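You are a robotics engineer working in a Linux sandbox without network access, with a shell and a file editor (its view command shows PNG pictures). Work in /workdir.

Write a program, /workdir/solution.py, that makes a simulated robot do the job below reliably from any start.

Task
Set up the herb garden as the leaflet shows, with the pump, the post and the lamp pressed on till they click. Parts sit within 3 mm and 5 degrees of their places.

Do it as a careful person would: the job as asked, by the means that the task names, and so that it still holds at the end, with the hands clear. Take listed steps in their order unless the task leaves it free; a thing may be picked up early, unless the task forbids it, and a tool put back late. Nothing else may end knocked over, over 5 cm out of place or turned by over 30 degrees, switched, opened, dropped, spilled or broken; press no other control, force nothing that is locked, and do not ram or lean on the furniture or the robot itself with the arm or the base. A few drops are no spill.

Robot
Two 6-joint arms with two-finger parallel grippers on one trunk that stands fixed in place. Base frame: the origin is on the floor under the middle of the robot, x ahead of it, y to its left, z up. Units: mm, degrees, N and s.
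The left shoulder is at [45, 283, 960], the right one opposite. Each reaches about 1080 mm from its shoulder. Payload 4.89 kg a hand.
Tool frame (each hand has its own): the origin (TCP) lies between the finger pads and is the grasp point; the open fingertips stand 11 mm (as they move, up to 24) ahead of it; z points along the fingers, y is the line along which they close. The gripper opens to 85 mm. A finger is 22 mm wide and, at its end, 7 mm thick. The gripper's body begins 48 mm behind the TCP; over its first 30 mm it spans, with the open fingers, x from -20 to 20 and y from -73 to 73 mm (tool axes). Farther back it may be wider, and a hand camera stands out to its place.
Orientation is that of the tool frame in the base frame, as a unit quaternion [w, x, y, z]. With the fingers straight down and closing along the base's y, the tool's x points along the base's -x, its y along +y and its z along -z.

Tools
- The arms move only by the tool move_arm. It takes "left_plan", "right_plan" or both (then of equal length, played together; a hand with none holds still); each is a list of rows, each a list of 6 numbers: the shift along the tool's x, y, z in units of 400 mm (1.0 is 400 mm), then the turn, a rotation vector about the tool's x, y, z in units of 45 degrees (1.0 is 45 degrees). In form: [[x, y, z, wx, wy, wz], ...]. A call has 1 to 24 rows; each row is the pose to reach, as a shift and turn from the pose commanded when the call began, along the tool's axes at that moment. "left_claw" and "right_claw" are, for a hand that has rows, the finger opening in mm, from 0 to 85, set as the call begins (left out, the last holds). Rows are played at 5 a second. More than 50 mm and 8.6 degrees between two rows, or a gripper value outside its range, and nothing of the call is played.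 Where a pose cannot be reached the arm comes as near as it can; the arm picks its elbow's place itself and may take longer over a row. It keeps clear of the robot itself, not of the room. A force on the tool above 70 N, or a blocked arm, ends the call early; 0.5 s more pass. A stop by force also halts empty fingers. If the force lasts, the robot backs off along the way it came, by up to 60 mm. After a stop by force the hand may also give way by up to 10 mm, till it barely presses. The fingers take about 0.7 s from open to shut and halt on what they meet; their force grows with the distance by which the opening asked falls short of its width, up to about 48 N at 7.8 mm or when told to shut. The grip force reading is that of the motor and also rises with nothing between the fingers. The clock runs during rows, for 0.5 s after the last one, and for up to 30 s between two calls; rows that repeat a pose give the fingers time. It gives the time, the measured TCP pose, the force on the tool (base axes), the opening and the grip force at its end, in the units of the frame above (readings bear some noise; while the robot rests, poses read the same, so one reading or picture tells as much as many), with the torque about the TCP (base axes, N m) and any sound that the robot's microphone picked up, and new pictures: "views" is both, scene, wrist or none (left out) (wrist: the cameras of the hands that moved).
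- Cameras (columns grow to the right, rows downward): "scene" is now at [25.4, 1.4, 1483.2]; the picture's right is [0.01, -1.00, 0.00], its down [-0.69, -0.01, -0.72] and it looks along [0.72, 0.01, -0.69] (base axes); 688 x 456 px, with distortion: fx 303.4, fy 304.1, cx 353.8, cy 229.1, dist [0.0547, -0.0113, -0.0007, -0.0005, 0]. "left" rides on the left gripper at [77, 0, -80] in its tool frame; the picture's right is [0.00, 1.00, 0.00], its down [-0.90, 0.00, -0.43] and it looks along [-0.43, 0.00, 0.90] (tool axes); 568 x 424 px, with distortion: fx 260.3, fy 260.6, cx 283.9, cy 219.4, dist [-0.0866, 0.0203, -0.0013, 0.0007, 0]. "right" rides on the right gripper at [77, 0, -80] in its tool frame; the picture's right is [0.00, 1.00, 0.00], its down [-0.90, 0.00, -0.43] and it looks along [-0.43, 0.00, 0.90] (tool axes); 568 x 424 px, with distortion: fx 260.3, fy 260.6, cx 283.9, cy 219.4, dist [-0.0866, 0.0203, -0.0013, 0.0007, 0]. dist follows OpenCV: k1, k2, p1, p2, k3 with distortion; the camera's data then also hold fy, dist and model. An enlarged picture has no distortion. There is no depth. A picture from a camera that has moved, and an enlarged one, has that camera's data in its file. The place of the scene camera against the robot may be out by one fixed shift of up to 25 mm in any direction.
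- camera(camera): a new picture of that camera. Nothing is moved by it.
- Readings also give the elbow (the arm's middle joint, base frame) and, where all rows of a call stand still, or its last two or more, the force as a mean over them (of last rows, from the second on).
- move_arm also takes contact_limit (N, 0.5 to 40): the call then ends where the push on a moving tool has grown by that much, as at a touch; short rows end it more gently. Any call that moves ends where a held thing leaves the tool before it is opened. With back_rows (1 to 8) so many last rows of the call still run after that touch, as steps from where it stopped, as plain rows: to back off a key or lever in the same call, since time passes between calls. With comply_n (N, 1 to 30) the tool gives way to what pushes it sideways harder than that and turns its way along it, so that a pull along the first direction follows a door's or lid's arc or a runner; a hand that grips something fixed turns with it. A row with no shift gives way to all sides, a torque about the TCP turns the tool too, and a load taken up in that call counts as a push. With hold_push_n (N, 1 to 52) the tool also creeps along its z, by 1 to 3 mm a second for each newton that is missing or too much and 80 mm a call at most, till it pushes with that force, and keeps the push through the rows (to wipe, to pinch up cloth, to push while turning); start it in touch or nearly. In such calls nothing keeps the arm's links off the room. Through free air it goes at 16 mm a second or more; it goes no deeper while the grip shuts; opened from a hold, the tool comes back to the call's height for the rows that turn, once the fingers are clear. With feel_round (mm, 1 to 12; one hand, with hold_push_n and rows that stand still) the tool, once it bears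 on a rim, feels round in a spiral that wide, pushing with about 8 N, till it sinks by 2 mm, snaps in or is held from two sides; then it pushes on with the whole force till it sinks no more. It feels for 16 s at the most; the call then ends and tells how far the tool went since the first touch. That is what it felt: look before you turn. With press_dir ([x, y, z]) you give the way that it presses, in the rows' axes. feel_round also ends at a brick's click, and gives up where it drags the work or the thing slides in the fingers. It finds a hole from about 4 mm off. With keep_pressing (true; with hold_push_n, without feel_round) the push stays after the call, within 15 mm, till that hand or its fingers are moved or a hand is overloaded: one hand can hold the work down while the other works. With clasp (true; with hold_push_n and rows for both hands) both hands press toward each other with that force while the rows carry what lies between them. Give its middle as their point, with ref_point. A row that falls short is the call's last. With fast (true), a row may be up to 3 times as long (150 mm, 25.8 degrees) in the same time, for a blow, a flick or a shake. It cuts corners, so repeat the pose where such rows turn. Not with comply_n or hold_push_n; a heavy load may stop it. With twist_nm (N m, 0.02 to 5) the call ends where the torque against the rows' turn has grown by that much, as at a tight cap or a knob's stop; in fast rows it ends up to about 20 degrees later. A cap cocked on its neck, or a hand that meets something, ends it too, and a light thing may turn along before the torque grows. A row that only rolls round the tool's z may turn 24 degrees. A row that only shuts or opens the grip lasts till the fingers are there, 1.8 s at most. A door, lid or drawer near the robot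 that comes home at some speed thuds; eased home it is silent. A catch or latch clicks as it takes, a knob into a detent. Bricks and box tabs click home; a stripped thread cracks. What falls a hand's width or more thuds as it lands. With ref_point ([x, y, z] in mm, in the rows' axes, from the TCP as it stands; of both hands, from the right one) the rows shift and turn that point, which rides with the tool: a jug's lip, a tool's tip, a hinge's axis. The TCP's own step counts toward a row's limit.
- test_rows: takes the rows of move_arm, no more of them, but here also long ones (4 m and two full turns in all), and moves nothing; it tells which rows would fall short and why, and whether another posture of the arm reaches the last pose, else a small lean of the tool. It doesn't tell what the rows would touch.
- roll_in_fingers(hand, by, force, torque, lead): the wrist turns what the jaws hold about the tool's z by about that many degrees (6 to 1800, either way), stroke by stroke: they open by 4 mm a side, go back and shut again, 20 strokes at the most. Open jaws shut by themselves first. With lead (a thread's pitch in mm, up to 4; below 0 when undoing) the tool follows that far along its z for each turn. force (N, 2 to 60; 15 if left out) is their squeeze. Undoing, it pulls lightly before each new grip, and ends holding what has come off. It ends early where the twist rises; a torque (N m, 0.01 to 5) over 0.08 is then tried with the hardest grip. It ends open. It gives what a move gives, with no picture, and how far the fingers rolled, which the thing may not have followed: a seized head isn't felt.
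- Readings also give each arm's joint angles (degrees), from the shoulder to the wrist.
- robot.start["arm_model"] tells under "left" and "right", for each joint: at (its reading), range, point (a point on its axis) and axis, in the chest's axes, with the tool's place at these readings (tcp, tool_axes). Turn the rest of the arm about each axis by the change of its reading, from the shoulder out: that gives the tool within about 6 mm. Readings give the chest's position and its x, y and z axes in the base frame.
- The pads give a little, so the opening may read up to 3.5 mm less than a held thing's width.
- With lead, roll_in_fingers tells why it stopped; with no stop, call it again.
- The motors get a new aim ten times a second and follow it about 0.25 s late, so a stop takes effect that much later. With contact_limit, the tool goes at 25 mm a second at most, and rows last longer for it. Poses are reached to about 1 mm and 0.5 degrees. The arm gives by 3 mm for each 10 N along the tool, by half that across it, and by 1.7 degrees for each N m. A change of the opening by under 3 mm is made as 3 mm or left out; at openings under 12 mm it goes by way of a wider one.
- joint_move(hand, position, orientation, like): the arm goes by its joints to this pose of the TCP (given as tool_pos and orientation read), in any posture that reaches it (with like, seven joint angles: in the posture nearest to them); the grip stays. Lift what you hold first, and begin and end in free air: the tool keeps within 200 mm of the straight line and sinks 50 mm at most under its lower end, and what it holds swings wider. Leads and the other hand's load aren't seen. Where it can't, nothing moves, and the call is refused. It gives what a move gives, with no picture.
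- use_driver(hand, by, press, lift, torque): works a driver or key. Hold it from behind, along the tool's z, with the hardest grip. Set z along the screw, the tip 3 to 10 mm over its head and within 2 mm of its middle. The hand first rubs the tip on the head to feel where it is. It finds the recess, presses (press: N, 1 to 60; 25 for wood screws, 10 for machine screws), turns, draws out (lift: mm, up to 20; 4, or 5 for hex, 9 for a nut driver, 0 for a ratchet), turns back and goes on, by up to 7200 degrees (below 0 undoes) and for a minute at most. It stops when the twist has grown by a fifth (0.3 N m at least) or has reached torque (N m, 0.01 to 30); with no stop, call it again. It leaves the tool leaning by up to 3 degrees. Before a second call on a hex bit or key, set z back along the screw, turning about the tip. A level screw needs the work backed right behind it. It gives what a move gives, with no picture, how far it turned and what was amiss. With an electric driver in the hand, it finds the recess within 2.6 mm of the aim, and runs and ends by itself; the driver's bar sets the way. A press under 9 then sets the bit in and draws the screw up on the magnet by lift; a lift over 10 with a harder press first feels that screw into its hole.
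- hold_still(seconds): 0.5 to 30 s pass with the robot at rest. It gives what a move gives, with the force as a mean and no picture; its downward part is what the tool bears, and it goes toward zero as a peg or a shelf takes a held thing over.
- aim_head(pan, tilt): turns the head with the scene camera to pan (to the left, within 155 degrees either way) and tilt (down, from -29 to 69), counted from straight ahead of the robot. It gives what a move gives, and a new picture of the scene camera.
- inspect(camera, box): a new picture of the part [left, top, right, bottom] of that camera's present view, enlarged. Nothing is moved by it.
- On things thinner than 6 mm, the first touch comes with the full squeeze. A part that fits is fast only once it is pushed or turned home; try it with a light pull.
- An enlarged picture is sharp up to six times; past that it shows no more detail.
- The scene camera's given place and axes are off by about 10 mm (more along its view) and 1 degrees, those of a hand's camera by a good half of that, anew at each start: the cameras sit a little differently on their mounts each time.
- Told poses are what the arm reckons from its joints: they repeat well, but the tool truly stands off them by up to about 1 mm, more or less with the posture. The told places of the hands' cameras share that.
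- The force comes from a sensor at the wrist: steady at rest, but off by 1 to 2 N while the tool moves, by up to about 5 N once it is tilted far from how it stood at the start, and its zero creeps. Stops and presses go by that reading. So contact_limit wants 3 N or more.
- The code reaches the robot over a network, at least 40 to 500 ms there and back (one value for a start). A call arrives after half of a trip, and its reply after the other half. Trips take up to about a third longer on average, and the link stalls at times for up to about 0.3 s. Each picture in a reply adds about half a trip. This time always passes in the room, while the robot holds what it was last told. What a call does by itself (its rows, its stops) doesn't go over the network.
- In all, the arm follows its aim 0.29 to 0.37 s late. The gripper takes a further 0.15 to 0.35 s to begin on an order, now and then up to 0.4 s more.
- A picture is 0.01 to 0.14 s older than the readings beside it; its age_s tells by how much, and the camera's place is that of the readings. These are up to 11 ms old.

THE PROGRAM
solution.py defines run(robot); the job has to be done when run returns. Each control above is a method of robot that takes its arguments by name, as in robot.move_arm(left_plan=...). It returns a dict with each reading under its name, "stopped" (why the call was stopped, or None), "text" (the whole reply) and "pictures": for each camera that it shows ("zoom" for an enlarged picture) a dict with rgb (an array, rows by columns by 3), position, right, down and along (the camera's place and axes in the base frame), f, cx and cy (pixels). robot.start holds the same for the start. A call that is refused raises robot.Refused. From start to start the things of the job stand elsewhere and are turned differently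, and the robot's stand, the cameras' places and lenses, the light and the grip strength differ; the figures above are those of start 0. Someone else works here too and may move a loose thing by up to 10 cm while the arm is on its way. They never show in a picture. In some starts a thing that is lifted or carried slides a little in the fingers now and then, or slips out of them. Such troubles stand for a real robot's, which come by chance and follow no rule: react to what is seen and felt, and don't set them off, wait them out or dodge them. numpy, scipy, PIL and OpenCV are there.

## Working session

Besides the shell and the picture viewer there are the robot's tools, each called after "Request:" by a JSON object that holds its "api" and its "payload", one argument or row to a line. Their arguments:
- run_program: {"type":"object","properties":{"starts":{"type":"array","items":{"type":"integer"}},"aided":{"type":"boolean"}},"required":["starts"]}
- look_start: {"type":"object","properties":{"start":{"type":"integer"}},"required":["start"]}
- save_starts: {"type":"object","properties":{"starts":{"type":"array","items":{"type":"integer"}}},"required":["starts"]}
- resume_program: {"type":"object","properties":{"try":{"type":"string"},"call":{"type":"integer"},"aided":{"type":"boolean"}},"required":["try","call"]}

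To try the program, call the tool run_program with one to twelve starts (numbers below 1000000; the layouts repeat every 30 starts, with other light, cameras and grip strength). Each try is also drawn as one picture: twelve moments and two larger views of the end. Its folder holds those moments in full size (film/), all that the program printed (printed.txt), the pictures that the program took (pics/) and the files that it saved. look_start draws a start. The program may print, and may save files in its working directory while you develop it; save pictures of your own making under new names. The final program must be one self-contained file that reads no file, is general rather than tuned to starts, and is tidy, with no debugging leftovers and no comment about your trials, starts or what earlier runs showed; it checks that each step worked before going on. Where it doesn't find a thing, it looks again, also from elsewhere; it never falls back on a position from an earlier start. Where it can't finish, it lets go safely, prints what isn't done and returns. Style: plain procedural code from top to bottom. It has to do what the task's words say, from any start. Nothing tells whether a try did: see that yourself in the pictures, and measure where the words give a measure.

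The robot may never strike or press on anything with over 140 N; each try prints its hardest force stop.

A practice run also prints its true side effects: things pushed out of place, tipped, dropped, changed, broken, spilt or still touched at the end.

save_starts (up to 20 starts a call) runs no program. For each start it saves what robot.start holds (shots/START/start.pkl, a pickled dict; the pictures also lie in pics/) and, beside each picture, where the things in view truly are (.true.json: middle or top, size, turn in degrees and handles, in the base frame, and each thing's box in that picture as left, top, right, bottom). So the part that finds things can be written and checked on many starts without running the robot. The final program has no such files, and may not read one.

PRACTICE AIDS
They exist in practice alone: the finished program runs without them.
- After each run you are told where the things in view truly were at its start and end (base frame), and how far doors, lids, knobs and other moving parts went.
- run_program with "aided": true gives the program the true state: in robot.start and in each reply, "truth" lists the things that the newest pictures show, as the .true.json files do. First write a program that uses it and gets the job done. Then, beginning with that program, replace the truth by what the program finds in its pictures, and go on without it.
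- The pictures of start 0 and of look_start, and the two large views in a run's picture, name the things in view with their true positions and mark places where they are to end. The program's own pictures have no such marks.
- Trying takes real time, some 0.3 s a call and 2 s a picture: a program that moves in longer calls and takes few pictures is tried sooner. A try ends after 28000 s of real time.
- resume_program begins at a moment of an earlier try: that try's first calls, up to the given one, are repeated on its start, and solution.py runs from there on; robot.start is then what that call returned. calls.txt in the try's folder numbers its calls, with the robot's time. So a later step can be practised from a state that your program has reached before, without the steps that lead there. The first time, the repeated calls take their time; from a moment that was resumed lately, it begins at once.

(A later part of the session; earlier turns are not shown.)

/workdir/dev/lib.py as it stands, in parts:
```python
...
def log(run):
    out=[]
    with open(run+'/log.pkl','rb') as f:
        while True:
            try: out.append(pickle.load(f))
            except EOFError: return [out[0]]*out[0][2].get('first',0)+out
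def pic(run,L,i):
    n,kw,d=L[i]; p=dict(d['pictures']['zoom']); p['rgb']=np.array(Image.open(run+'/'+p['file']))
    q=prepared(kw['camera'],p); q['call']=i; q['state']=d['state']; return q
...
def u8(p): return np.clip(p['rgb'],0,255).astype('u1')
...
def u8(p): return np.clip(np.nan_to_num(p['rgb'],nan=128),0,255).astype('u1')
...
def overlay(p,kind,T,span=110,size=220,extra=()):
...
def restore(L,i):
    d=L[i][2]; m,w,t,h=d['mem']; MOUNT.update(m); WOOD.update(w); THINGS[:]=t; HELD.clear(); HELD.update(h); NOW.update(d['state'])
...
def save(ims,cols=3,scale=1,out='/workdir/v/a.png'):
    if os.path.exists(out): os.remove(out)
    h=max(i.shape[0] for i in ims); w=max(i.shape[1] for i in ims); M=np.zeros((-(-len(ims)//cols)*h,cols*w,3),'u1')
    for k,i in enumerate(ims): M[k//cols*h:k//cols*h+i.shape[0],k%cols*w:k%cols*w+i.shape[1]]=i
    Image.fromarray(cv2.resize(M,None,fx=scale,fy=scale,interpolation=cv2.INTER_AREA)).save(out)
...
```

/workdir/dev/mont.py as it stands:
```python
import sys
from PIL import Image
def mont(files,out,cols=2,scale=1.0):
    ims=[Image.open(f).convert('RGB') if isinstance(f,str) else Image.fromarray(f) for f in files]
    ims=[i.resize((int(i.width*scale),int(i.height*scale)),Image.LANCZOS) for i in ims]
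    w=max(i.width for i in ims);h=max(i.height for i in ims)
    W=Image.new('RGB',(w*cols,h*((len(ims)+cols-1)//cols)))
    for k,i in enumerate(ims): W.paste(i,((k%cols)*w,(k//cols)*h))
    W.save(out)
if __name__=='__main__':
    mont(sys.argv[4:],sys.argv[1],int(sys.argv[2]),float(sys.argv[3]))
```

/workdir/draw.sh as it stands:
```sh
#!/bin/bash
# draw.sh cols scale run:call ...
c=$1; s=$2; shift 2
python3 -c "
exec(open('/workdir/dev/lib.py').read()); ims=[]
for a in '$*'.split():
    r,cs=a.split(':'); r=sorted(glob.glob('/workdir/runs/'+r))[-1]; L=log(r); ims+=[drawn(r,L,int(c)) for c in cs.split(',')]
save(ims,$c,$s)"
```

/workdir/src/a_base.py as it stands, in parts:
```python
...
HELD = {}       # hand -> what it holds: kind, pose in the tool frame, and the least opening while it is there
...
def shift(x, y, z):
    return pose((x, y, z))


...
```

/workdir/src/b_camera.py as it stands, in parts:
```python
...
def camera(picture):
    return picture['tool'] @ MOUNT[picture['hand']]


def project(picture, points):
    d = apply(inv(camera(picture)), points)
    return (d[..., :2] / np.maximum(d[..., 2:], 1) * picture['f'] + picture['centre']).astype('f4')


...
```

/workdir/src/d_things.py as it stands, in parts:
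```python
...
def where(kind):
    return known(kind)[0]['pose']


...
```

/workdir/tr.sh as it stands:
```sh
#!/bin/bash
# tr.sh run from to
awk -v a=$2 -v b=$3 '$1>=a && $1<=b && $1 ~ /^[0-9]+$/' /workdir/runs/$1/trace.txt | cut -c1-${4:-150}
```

View /workdir/runs/023_start9/film.png

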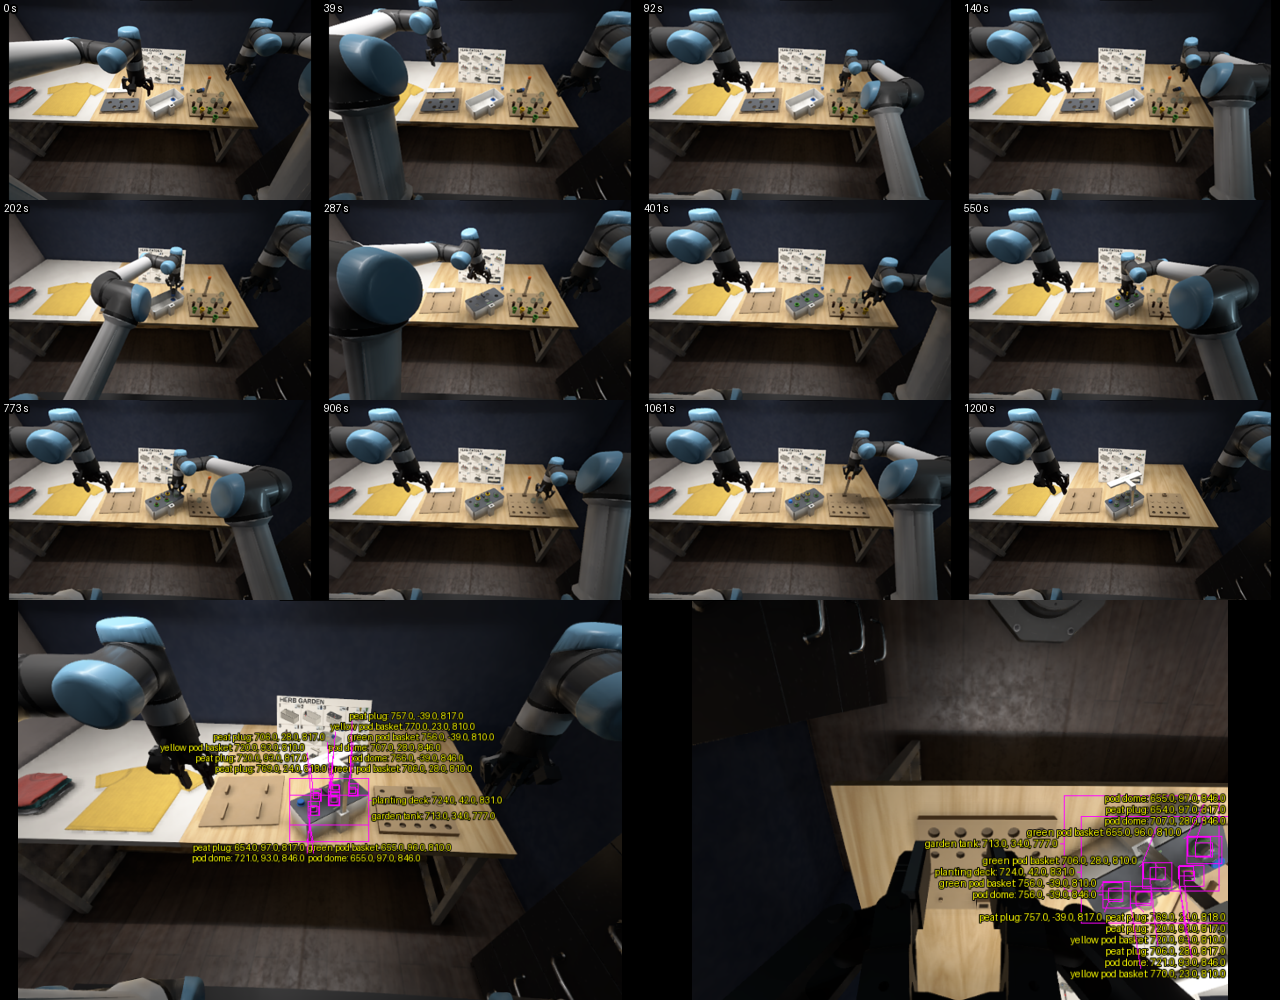

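```bash
cd /workdir; n=$(grep -n "fit post" runs/023_start2/trace.txt | cut -d: -f1); tail -n +$n runs/023_start2/trace.txt | grep -v 'choose\|=pick\|insert\|pick right' | cut -c1-130 | head -36; grep -h "=tamp" runs/023_start29/trace.txt runs/023_start2/trace.txt | awk '{printf "%s:%s ", $1, $4}'; echo; grep -n "set_down\|search\|fit [a-z]* [N\[]" runs/023_start29/trace.txt | cut -d: -f2 | tr -s ' ' | cut -c1-24| tr '\n' ';';  grep "set_down\|search" runs/023_start9/trace.txt
```

```text
440  806 fit post None
442  809   =fit_loose True post<861.4 -280.4 736.0 y-90.0 t0.2> s0.64 b0.79
445  815   =clasp True <858.4 -281.0 937.3 y-179.8 t167.6> F[-0.3 -1.2 -0.2] w20.0 g50
447  818    =fit_load 0.88 post<40.2 -0.5 197.3 y-89.7 t167.8>
450  824    =fit_load 0.86 post<38.9 -0.2 198.5 y-89.7 t168.1>
450  824    =fit_garden True [<770.2 -3.3 829.5 y7.6 t0.3> 0.98]
452  825    =fit_load 0.93 post<38.9 -0.2 198.5 y-89.7 t168.1>
452  825    =fit_garden True [<770.0 -3.5 829.3 y7.6 t0.3> 0.96]
453  826   =line_up <760.0 70.4 992.9 y-82.1 t168.1> 
453  826     ! move_arm stopped=row 5 (right hand): the force on the tool changed [array([ 760. ,   69.6, 1027.3])] heard=None
455  845   =press None <759.9 72.0 1027.0 y-82.7 t168.1> F[ 0.3 -1.6  7.5] w20.0 g50
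457  846    =fit_load 0.89 post<38.9 -0.1 198.5 y-89.7 t168.1>
459  848    =fit_load 0.90 post<39.0 -0.1 198.5 y-89.7 t168.1>
459  848    =fit_garden True [<770.2 -3.2 829.2 y7.6 t0.3> 0.98]
461  849    =fit_load 0.91 post<39.0 -0.1 198.5 y-89.7 t168.1>
461  849    =fit_garden True [<770.4 -3.2 829.3 y7.6 t0.3> 0.95]
462  850   =line_up <760.3 70.6 992.8 y-82.1 t168.1> 
462  850     ! move_arm stopped=row 5 (right hand): the force on the tool changed [array([ 759.7,   71. , 1027.2])] heard=None
464  869   =press None <759.1 70.7 1026.7 y-82.5 t167.6> F[0.2 0.9 8.8] w20.0 g51
466  871    =fit_load 0.86 post<42.0 0.4 198.1 y-89.7 t166.9>
468  872    =fit_load 0.97 post<41.9 0.5 198.1 y-89.7 t166.9>
468  872    =fit_garden True [<770.4 -3.3 829.2 y7.6 t0.3> 0.96]
470  873    =fit_load 0.97 post<41.9 0.5 198.1 y-89.7 t167.0>
470  873    =fit_garden True [<770.2 -3.3 829.3 y7.6 t0.2> 0.95]
471  874   =line_up <760.3 69.1 993.1 y-82.1 t166.9> 
471  874     ! move_arm stopped=row 5 (right hand): the force on the tool changed [array([ 760.1,   69.2, 1026.6])] heard=None
473  893   =press None <755.0 71.3 1026.2 y-82.1 t167.7> F[ 1.5 -2.2  7.1] w20.0 g51
474  895  set_down right
476  902     ! move_arm stopped=row 16 (right hand): the force on the tool change [array([739.4, 119.9, 931.3])] heard=None
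479  909   =release <739.7 123.7 728.8 y7.1 t0.3> <739.6 120.0 986.3 y-82.4 t167.0> F[-0.4 -0.4 -0.2] w29.6 g0
479  909  search right post [ 754.    72.4 1041. ]
485  920 Traceback (most recent call last):
  File "solution.py", line 1634, in run
    try: _run(Rec(robot))
         ~~~~^^^^^^^^^^^^
  File "solution.py", line 1553, in run
254:-0.74 285:1.29 315:-1.73 337:-0.20 376:0.32 398:-1.52 421:-1.21 444:-1.52 208:-1.47 230:-1.66 253:-1.24 284:-0.89 306:-2.01 328:-1.22 351:-1.34 373:-2.36 396:-1.45 419:-1.33 440:-1.42 
 27 41 fit pump None; 46 106 fit deck None; 77 160 fit green [-85 2; 96 195 fit green [0 24];115 230 fit green [85 24;132 259 fit yellow [-42.;151 294 fit yellow [42.5;170 328 fit plug [-85 24;203 408 set_down right;208 423 search right plu;254 522 fit plug [0 24];285 584 fit plug [85 24];315 644 fit plug [-42.50;337 684 fit plug [42.50 ;376 758 fit dome [-85 24;398 798 fit dome [0 24];421 842 fit dome [85 24];444 898 fit dome [-42.50;451 910 set_down right;456 928 search right dom;488 990 set_down right;493 1004 search right do;508 1036 set_down right;513 1050 search right do;528 1081 set_down right;533 1096 search right do;548 1127 set_down right;553 1142 search right do; search(hand, kind, tool; File "solution.py", lin; 41  100  set_down right
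 46  120  search right pump [ 939.4 -277.6  789.7]
```

```bash
cd /workdir; ./tr.sh 023_start29 180 203 130| grep -v 'fit_load\|fit_garden'; ./tr.sh 023_start29 258 285 130 | grep -v 'fit_load\|fit_garden'; ./tr.sh 023_start29 444 451 ; ./tr.sh 023_start9 30 46 130; ./draw.sh 3 .8 023_start2:451,460,469 023_start29:183,191,450 2>&1 | tail -1;  ls runs/023_start29/ | grep -E 'p(18|19|45)'| tr '\n' ' '
```

```text
183  352   =line_up <849.8 88.7 862.7 y86.0 t147.0> 
183  352     ! move_arm stopped=row 8 (right hand): the force on the tool changed [array([849.7,  89.2, 909.6])] heard=None
191  360   =line_up <849.6 88.8 862.8 y86.0 t147.0> 
191  360     ! move_arm stopped=row 8 (right hand): the force on the tool changed [array([849.3,  88.9, 909.6])] heard=None
193  380   =press None <853.5 89.2 907.7 y88.7 t146.8> F[-2.2 -0.8  8.6] w20.0 g25
200  386   =line_up <850.9 90.1 862.4 y86.1 t146.8> 
200  386     ! move_arm stopped=row 8 (right hand): the force on the tool changed [array([850.9,  90.2, 908.1])] heard=None
202  406   =press None <854.9 87.5 906.0 y88.5 t146.0> F[-3.   2.6  8.4] w20.0 g24
203  408  set_down right
259  533   =clasp True <718.2 -185.1 807.6 y-165.1 t179.7> F[-0.1  0.   0.5] w20.8 g30
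260  536  =pick True 
260  536  insert right plug [0 24]
267  545   =line_up <767.2 102.8 861.3 y-49.1 t175.6> 
267  545     ! move_arm stopped=row 7 (right hand): the force on the tool changed [array([766.8, 103.2, 910.5])] heard=None
275  554   =line_up <767.6 100.7 859.7 y-64.0 t173.5> 
275  554     ! move_arm stopped=row 6 (right hand): the force on the tool changed [array([768.1, 100.8, 909.6])] heard=None
276  555      ! move_arm stopped=row 7 (right hand): it sank and bears again, or i [array([771.1, 100.6, 863.7])] heard=None
277  569   =press None <771.1 100.6 863.7 y-62.6 t175.0> F[-0.9  0.3  1.8] w20.8 g29
279  574  =release <768.9 101.5 790.4 y102.5 t2.0> <772.5 100.6 918.3 y-62.6 t175.0> F[-0.6  0.1  0.4] w30.4 g0
280  574  =sits <767.8 103.4 789.4 y176.0 t0.6> s0.85 [-1.9  0.6  2.9 -0.2 -0.5 -0. ]
282  577     ! move_arm stopped=row 9 (right hand): the force on the tool changed [array([763.9, 106.4, 876.6])] heard=None
284  582   =press None <764.0 106.5 876.3 y-62.6 t175.2> F[-2.4 -0.7 14.7] w0.0 g42
285  584  =tamp 1.29 <764.8 106.8 911.6 y-62.6 t175.0> F[ 0.1 -0.2 -0.1] w0.0 g38
285  584 fit plug [85 24]
285  584  =choose [right plug<630.7 -88.4 729.3 y0.0 t0.7>] 
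285  584  pick right plug<630.7 -88.4 729.3 y0.0 t0.7> <681.1 110.1 786.6 y176.0 t0.1>
444  898  =tamp -1.52 <677.9 111.3 934.8 y146.1 t172.7> F[-0.3 -0.4  0.3] w0.0 g39
444  898 fit dome [-42.50 -26]
444  898  =choose [right dome<790.3 -225.3 747.5 y-0.0 t0.1>] 
444  898  pick right dome<790.3 -225.3 747.5 y-0.0 t0.1> <810.7 150.9 830.0 y176.0 t0.1>
446  902   =fit_loose True dome<790.1 -225.7 747.8 y0.0 t0.1> s0.84 b0.78
449  908   =clasp True <785.3 -225.3 779.4 y-180.0 t168.1> F[ 0.  -0.9  0.9] w37.6 g9
450  910  =pick True 
450  910  insert right dome [-42.50 -26]
451  910    =fit_load 0.79 dome<-1.8 0.1 33.1 y180.0 t175.6>
451  910  set_down right
 33   80   =fit_loose True pump<946.0 -293.9 744.1 y113.5 t87.6> s0.57 b0.73
 36   90   =fit_loose True pump<946.1 -293.6 745.8 y-67.2 t90.8> s0.65 b0.73
 39   98   =clasp True <939.0 -277.6 759.8 y-66.4 t179.1> F[ 0.1 -0.3  0.5] w32.9 g59
 40  100  =pick True 
 40  100  hand_over right <811.2 -21.4 742.2 y126.9 t0.0>
 41  100   =fit_load 0.81 pump<17.3 0.0 14.2 y116.4 t90.2>
 41  100   =meeting [<780.0 -204.1 908.0 y90.5 t49.8> <0.0 0.0 72.9 y45.0 t180.0> 28.00] 
 41  100  set_down right
 43  112     ! move_arm stopped=row 16 (right hand): the force on the tool change [array([ 960.3, -419.8,  759.8])] heard=None
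 46  120   =release <967.3 -435.9 745.8 y-67.3 t90.7> <960.3 -420.0 814.7 y-66.4 t179.1> F[-0.4  0.4  0. ] w43.7 g0
 46  120  search right pump [ 939.4 -277.6  789.7]
KeyError: 'zoom'
p181_zoom.png p185_zoom.png p187_zoom.png p189_zoom.png p194_zoom.png p196_zoom.png p198_zoom.png p450_zoom.png p457_zoom.png p459_zoom.png 
```

```bash
cd /workdir; ./tr.sh 023_start29 170 182 130; ./tr.sh 023_start29 260 274 130 | grep fit_load; ./draw.sh 3 .9 023_start2:451,460,469 023_start29:176,181,189,260,265,450 2>&1 | tail -1
```

```text
170  328  =sits <727.1 157.0 782.1 y175.9 t0.1> s0.80 [ 0.1 -0.3  0.1  0.1  0.   0. ]
170  328 fit plug [-85 24]
170  328  =choose [right plug<740.4 -290.8 734.0 y0.0 t0.2>] 
170  328  pick right plug<740.4 -290.8 734.0 y0.0 t0.2> <850.8 97.6 785.8 y175.9 t0.1>
172  334   =fit_loose True plug<740.5 -291.2 734.3 y-0.0 t0.1> s0.93 b0.91
175  340   =clasp True <750.3 -291.0 806.7 y-179.9 t156.1> F[-0.3  0.4  0.5] w20.4 g25
176  343  =pick True 
176  343  insert right plug [-85 24]
177  343    =fit_load 0.94 plug<-34.0 -0.1 69.4 y-179.9 t147.0>
180  349    =fit_load 1.03 plug<-34.1 -0.1 69.4 y-179.9 t147.0>
180  349    =fit_garden True [<767.3 128.0 830.1 y175.9 t0.1> 0.98]
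182  350    =fit_load 1.01 plug<-34.1 -0.1 69.4 y-179.9 t147.0>
182  350    =fit_garden True [<767.4 127.9 830.1 y175.9 t0.1> 0.95]
261  536    =fit_load 0.63 plug<-6.8 0.3 74.1 y-165.0 t175.5>
264  542    =fit_load 0.69 plug<-6.8 0.3 74.1 y-165.0 t175.5>
266  543    =fit_load 0.67 plug<-6.8 0.3 74.1 y-165.0 t175.5>
270  548    =fit_load 0.66 plug<4.5 0.3 73.2 y-164.9 t173.6>
272  550    =fit_load 0.64 plug<4.5 0.3 73.2 y-164.9 t173.6>
274  552    =fit_load 0.70 plug<4.5 0.3 73.2 y-164.9 t173.6>
```

View /workdir/v/a.png

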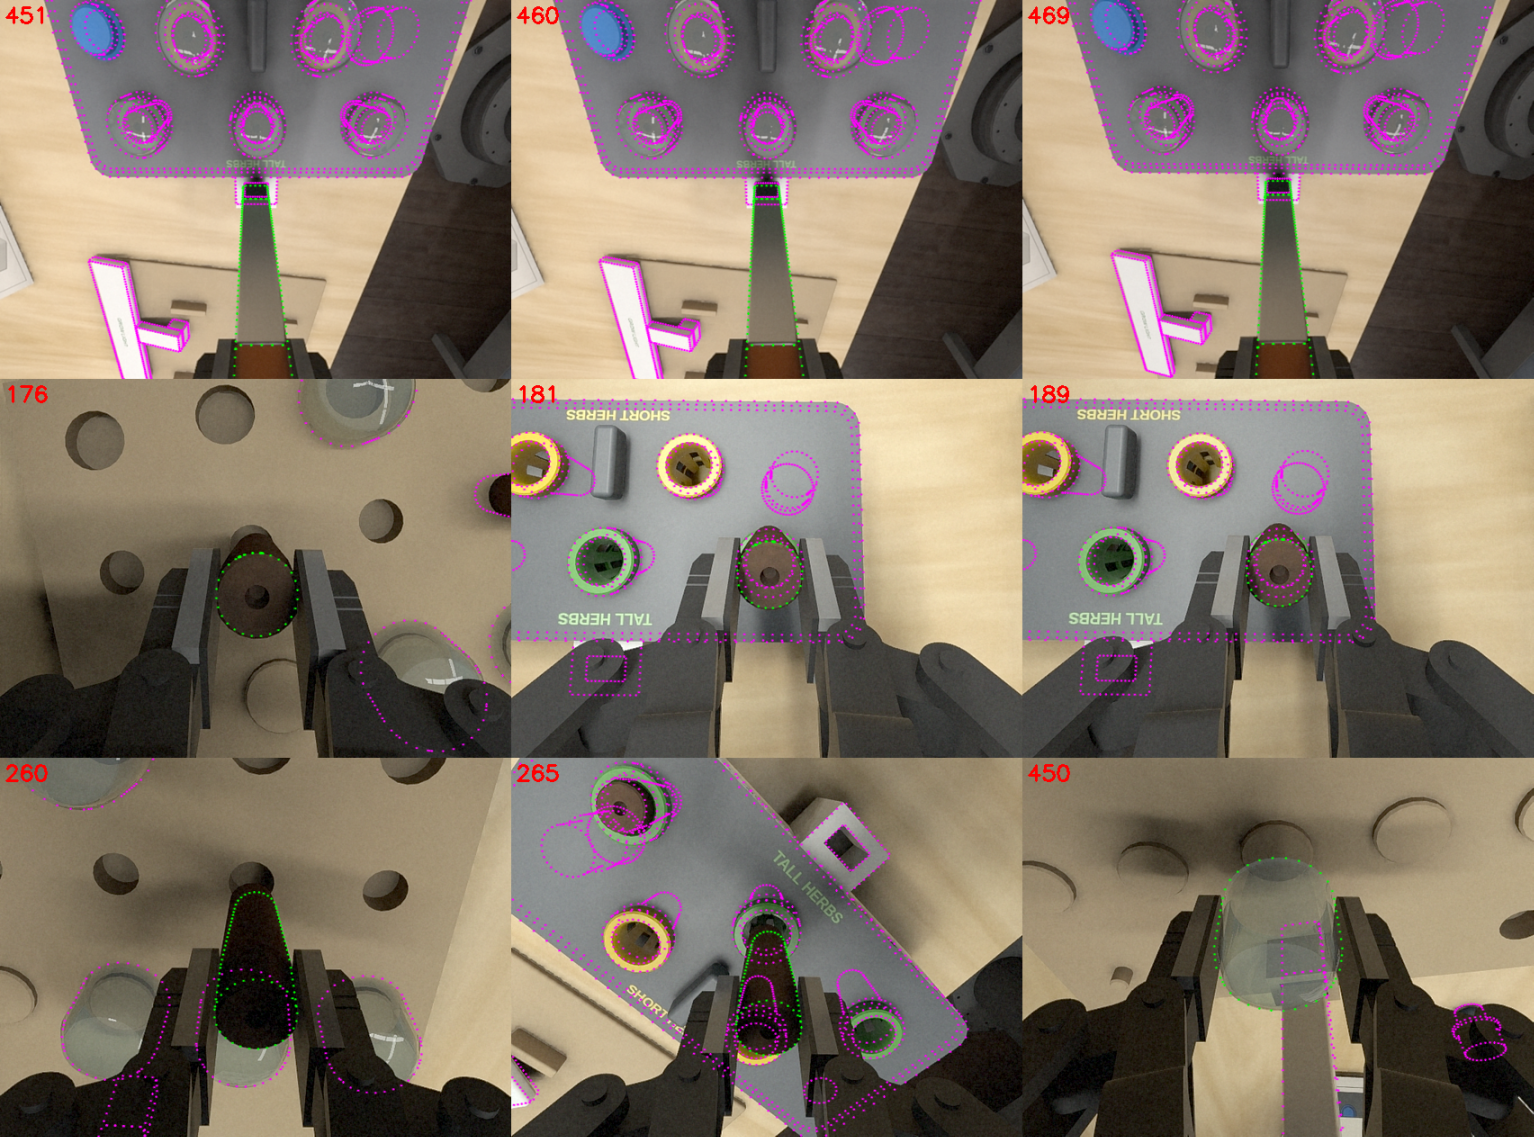

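```bash
cd /workdir; cat > dev/t.py <<'E'
exec(open('/workdir/dev/lib.py').read())
ims=[]
for r,cs in(('023_start2',(446,449,451,460)),('023_start9',(472,475,477))):
    run='/workdir/runs/'+r; L=log(run)
    for c in cs:
        restore(L,c); p=pic(run,L,c); restore(L,c+1); T=p['tool']@HELD['right']['pose']
        ims.append(np.vstack([overlay(p,'post',T@shift(0,0,999) if 0 else T,70,300,[('socket',where('tank'),(0,255,0))]), cv2.warpAffine(u8(p),(lambda k,c:np.array([[k,0,150-k*c[0]],[0,k,150-k*c[1]]]))(300/(70*p['f']/norm(camera(p)[:3,3]-T[:3,3])),project(p,T[:3,3])),(300,300),flags=cv2.INTER_CUBIC)]))
save([(255*(i/255.)**.6).astype('u1') for i in ims],7,.75)
E
python3 dev/t.py
```

```text
(no output)
```

View /workdir/v/a.png

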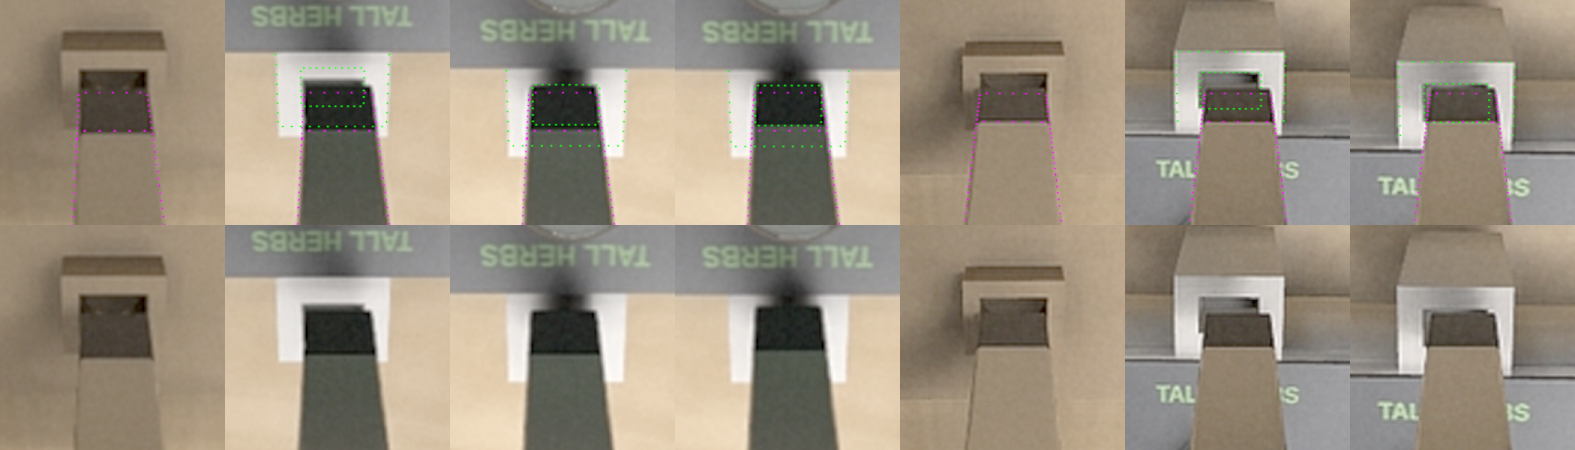

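```bash
cd /workdir && ls && wc -l src/*.py
```

```text
__pycache__
build.sh
dev
dev.sh
draw.sh
mk.sh
pics
resume.sh
runs
sheet.sh
shots
solution.py
src
start0
tr.sh
v
  291 src/a_base.py
  112 src/b_camera.py
  100 src/c_fit.py
  172 src/d_things.py
  197 src/e_find.py
  122 src/f_hold.py
  187 src/g_see.py
  210 src/h_do.py
  168 src/i_run.py
 1559 total
```

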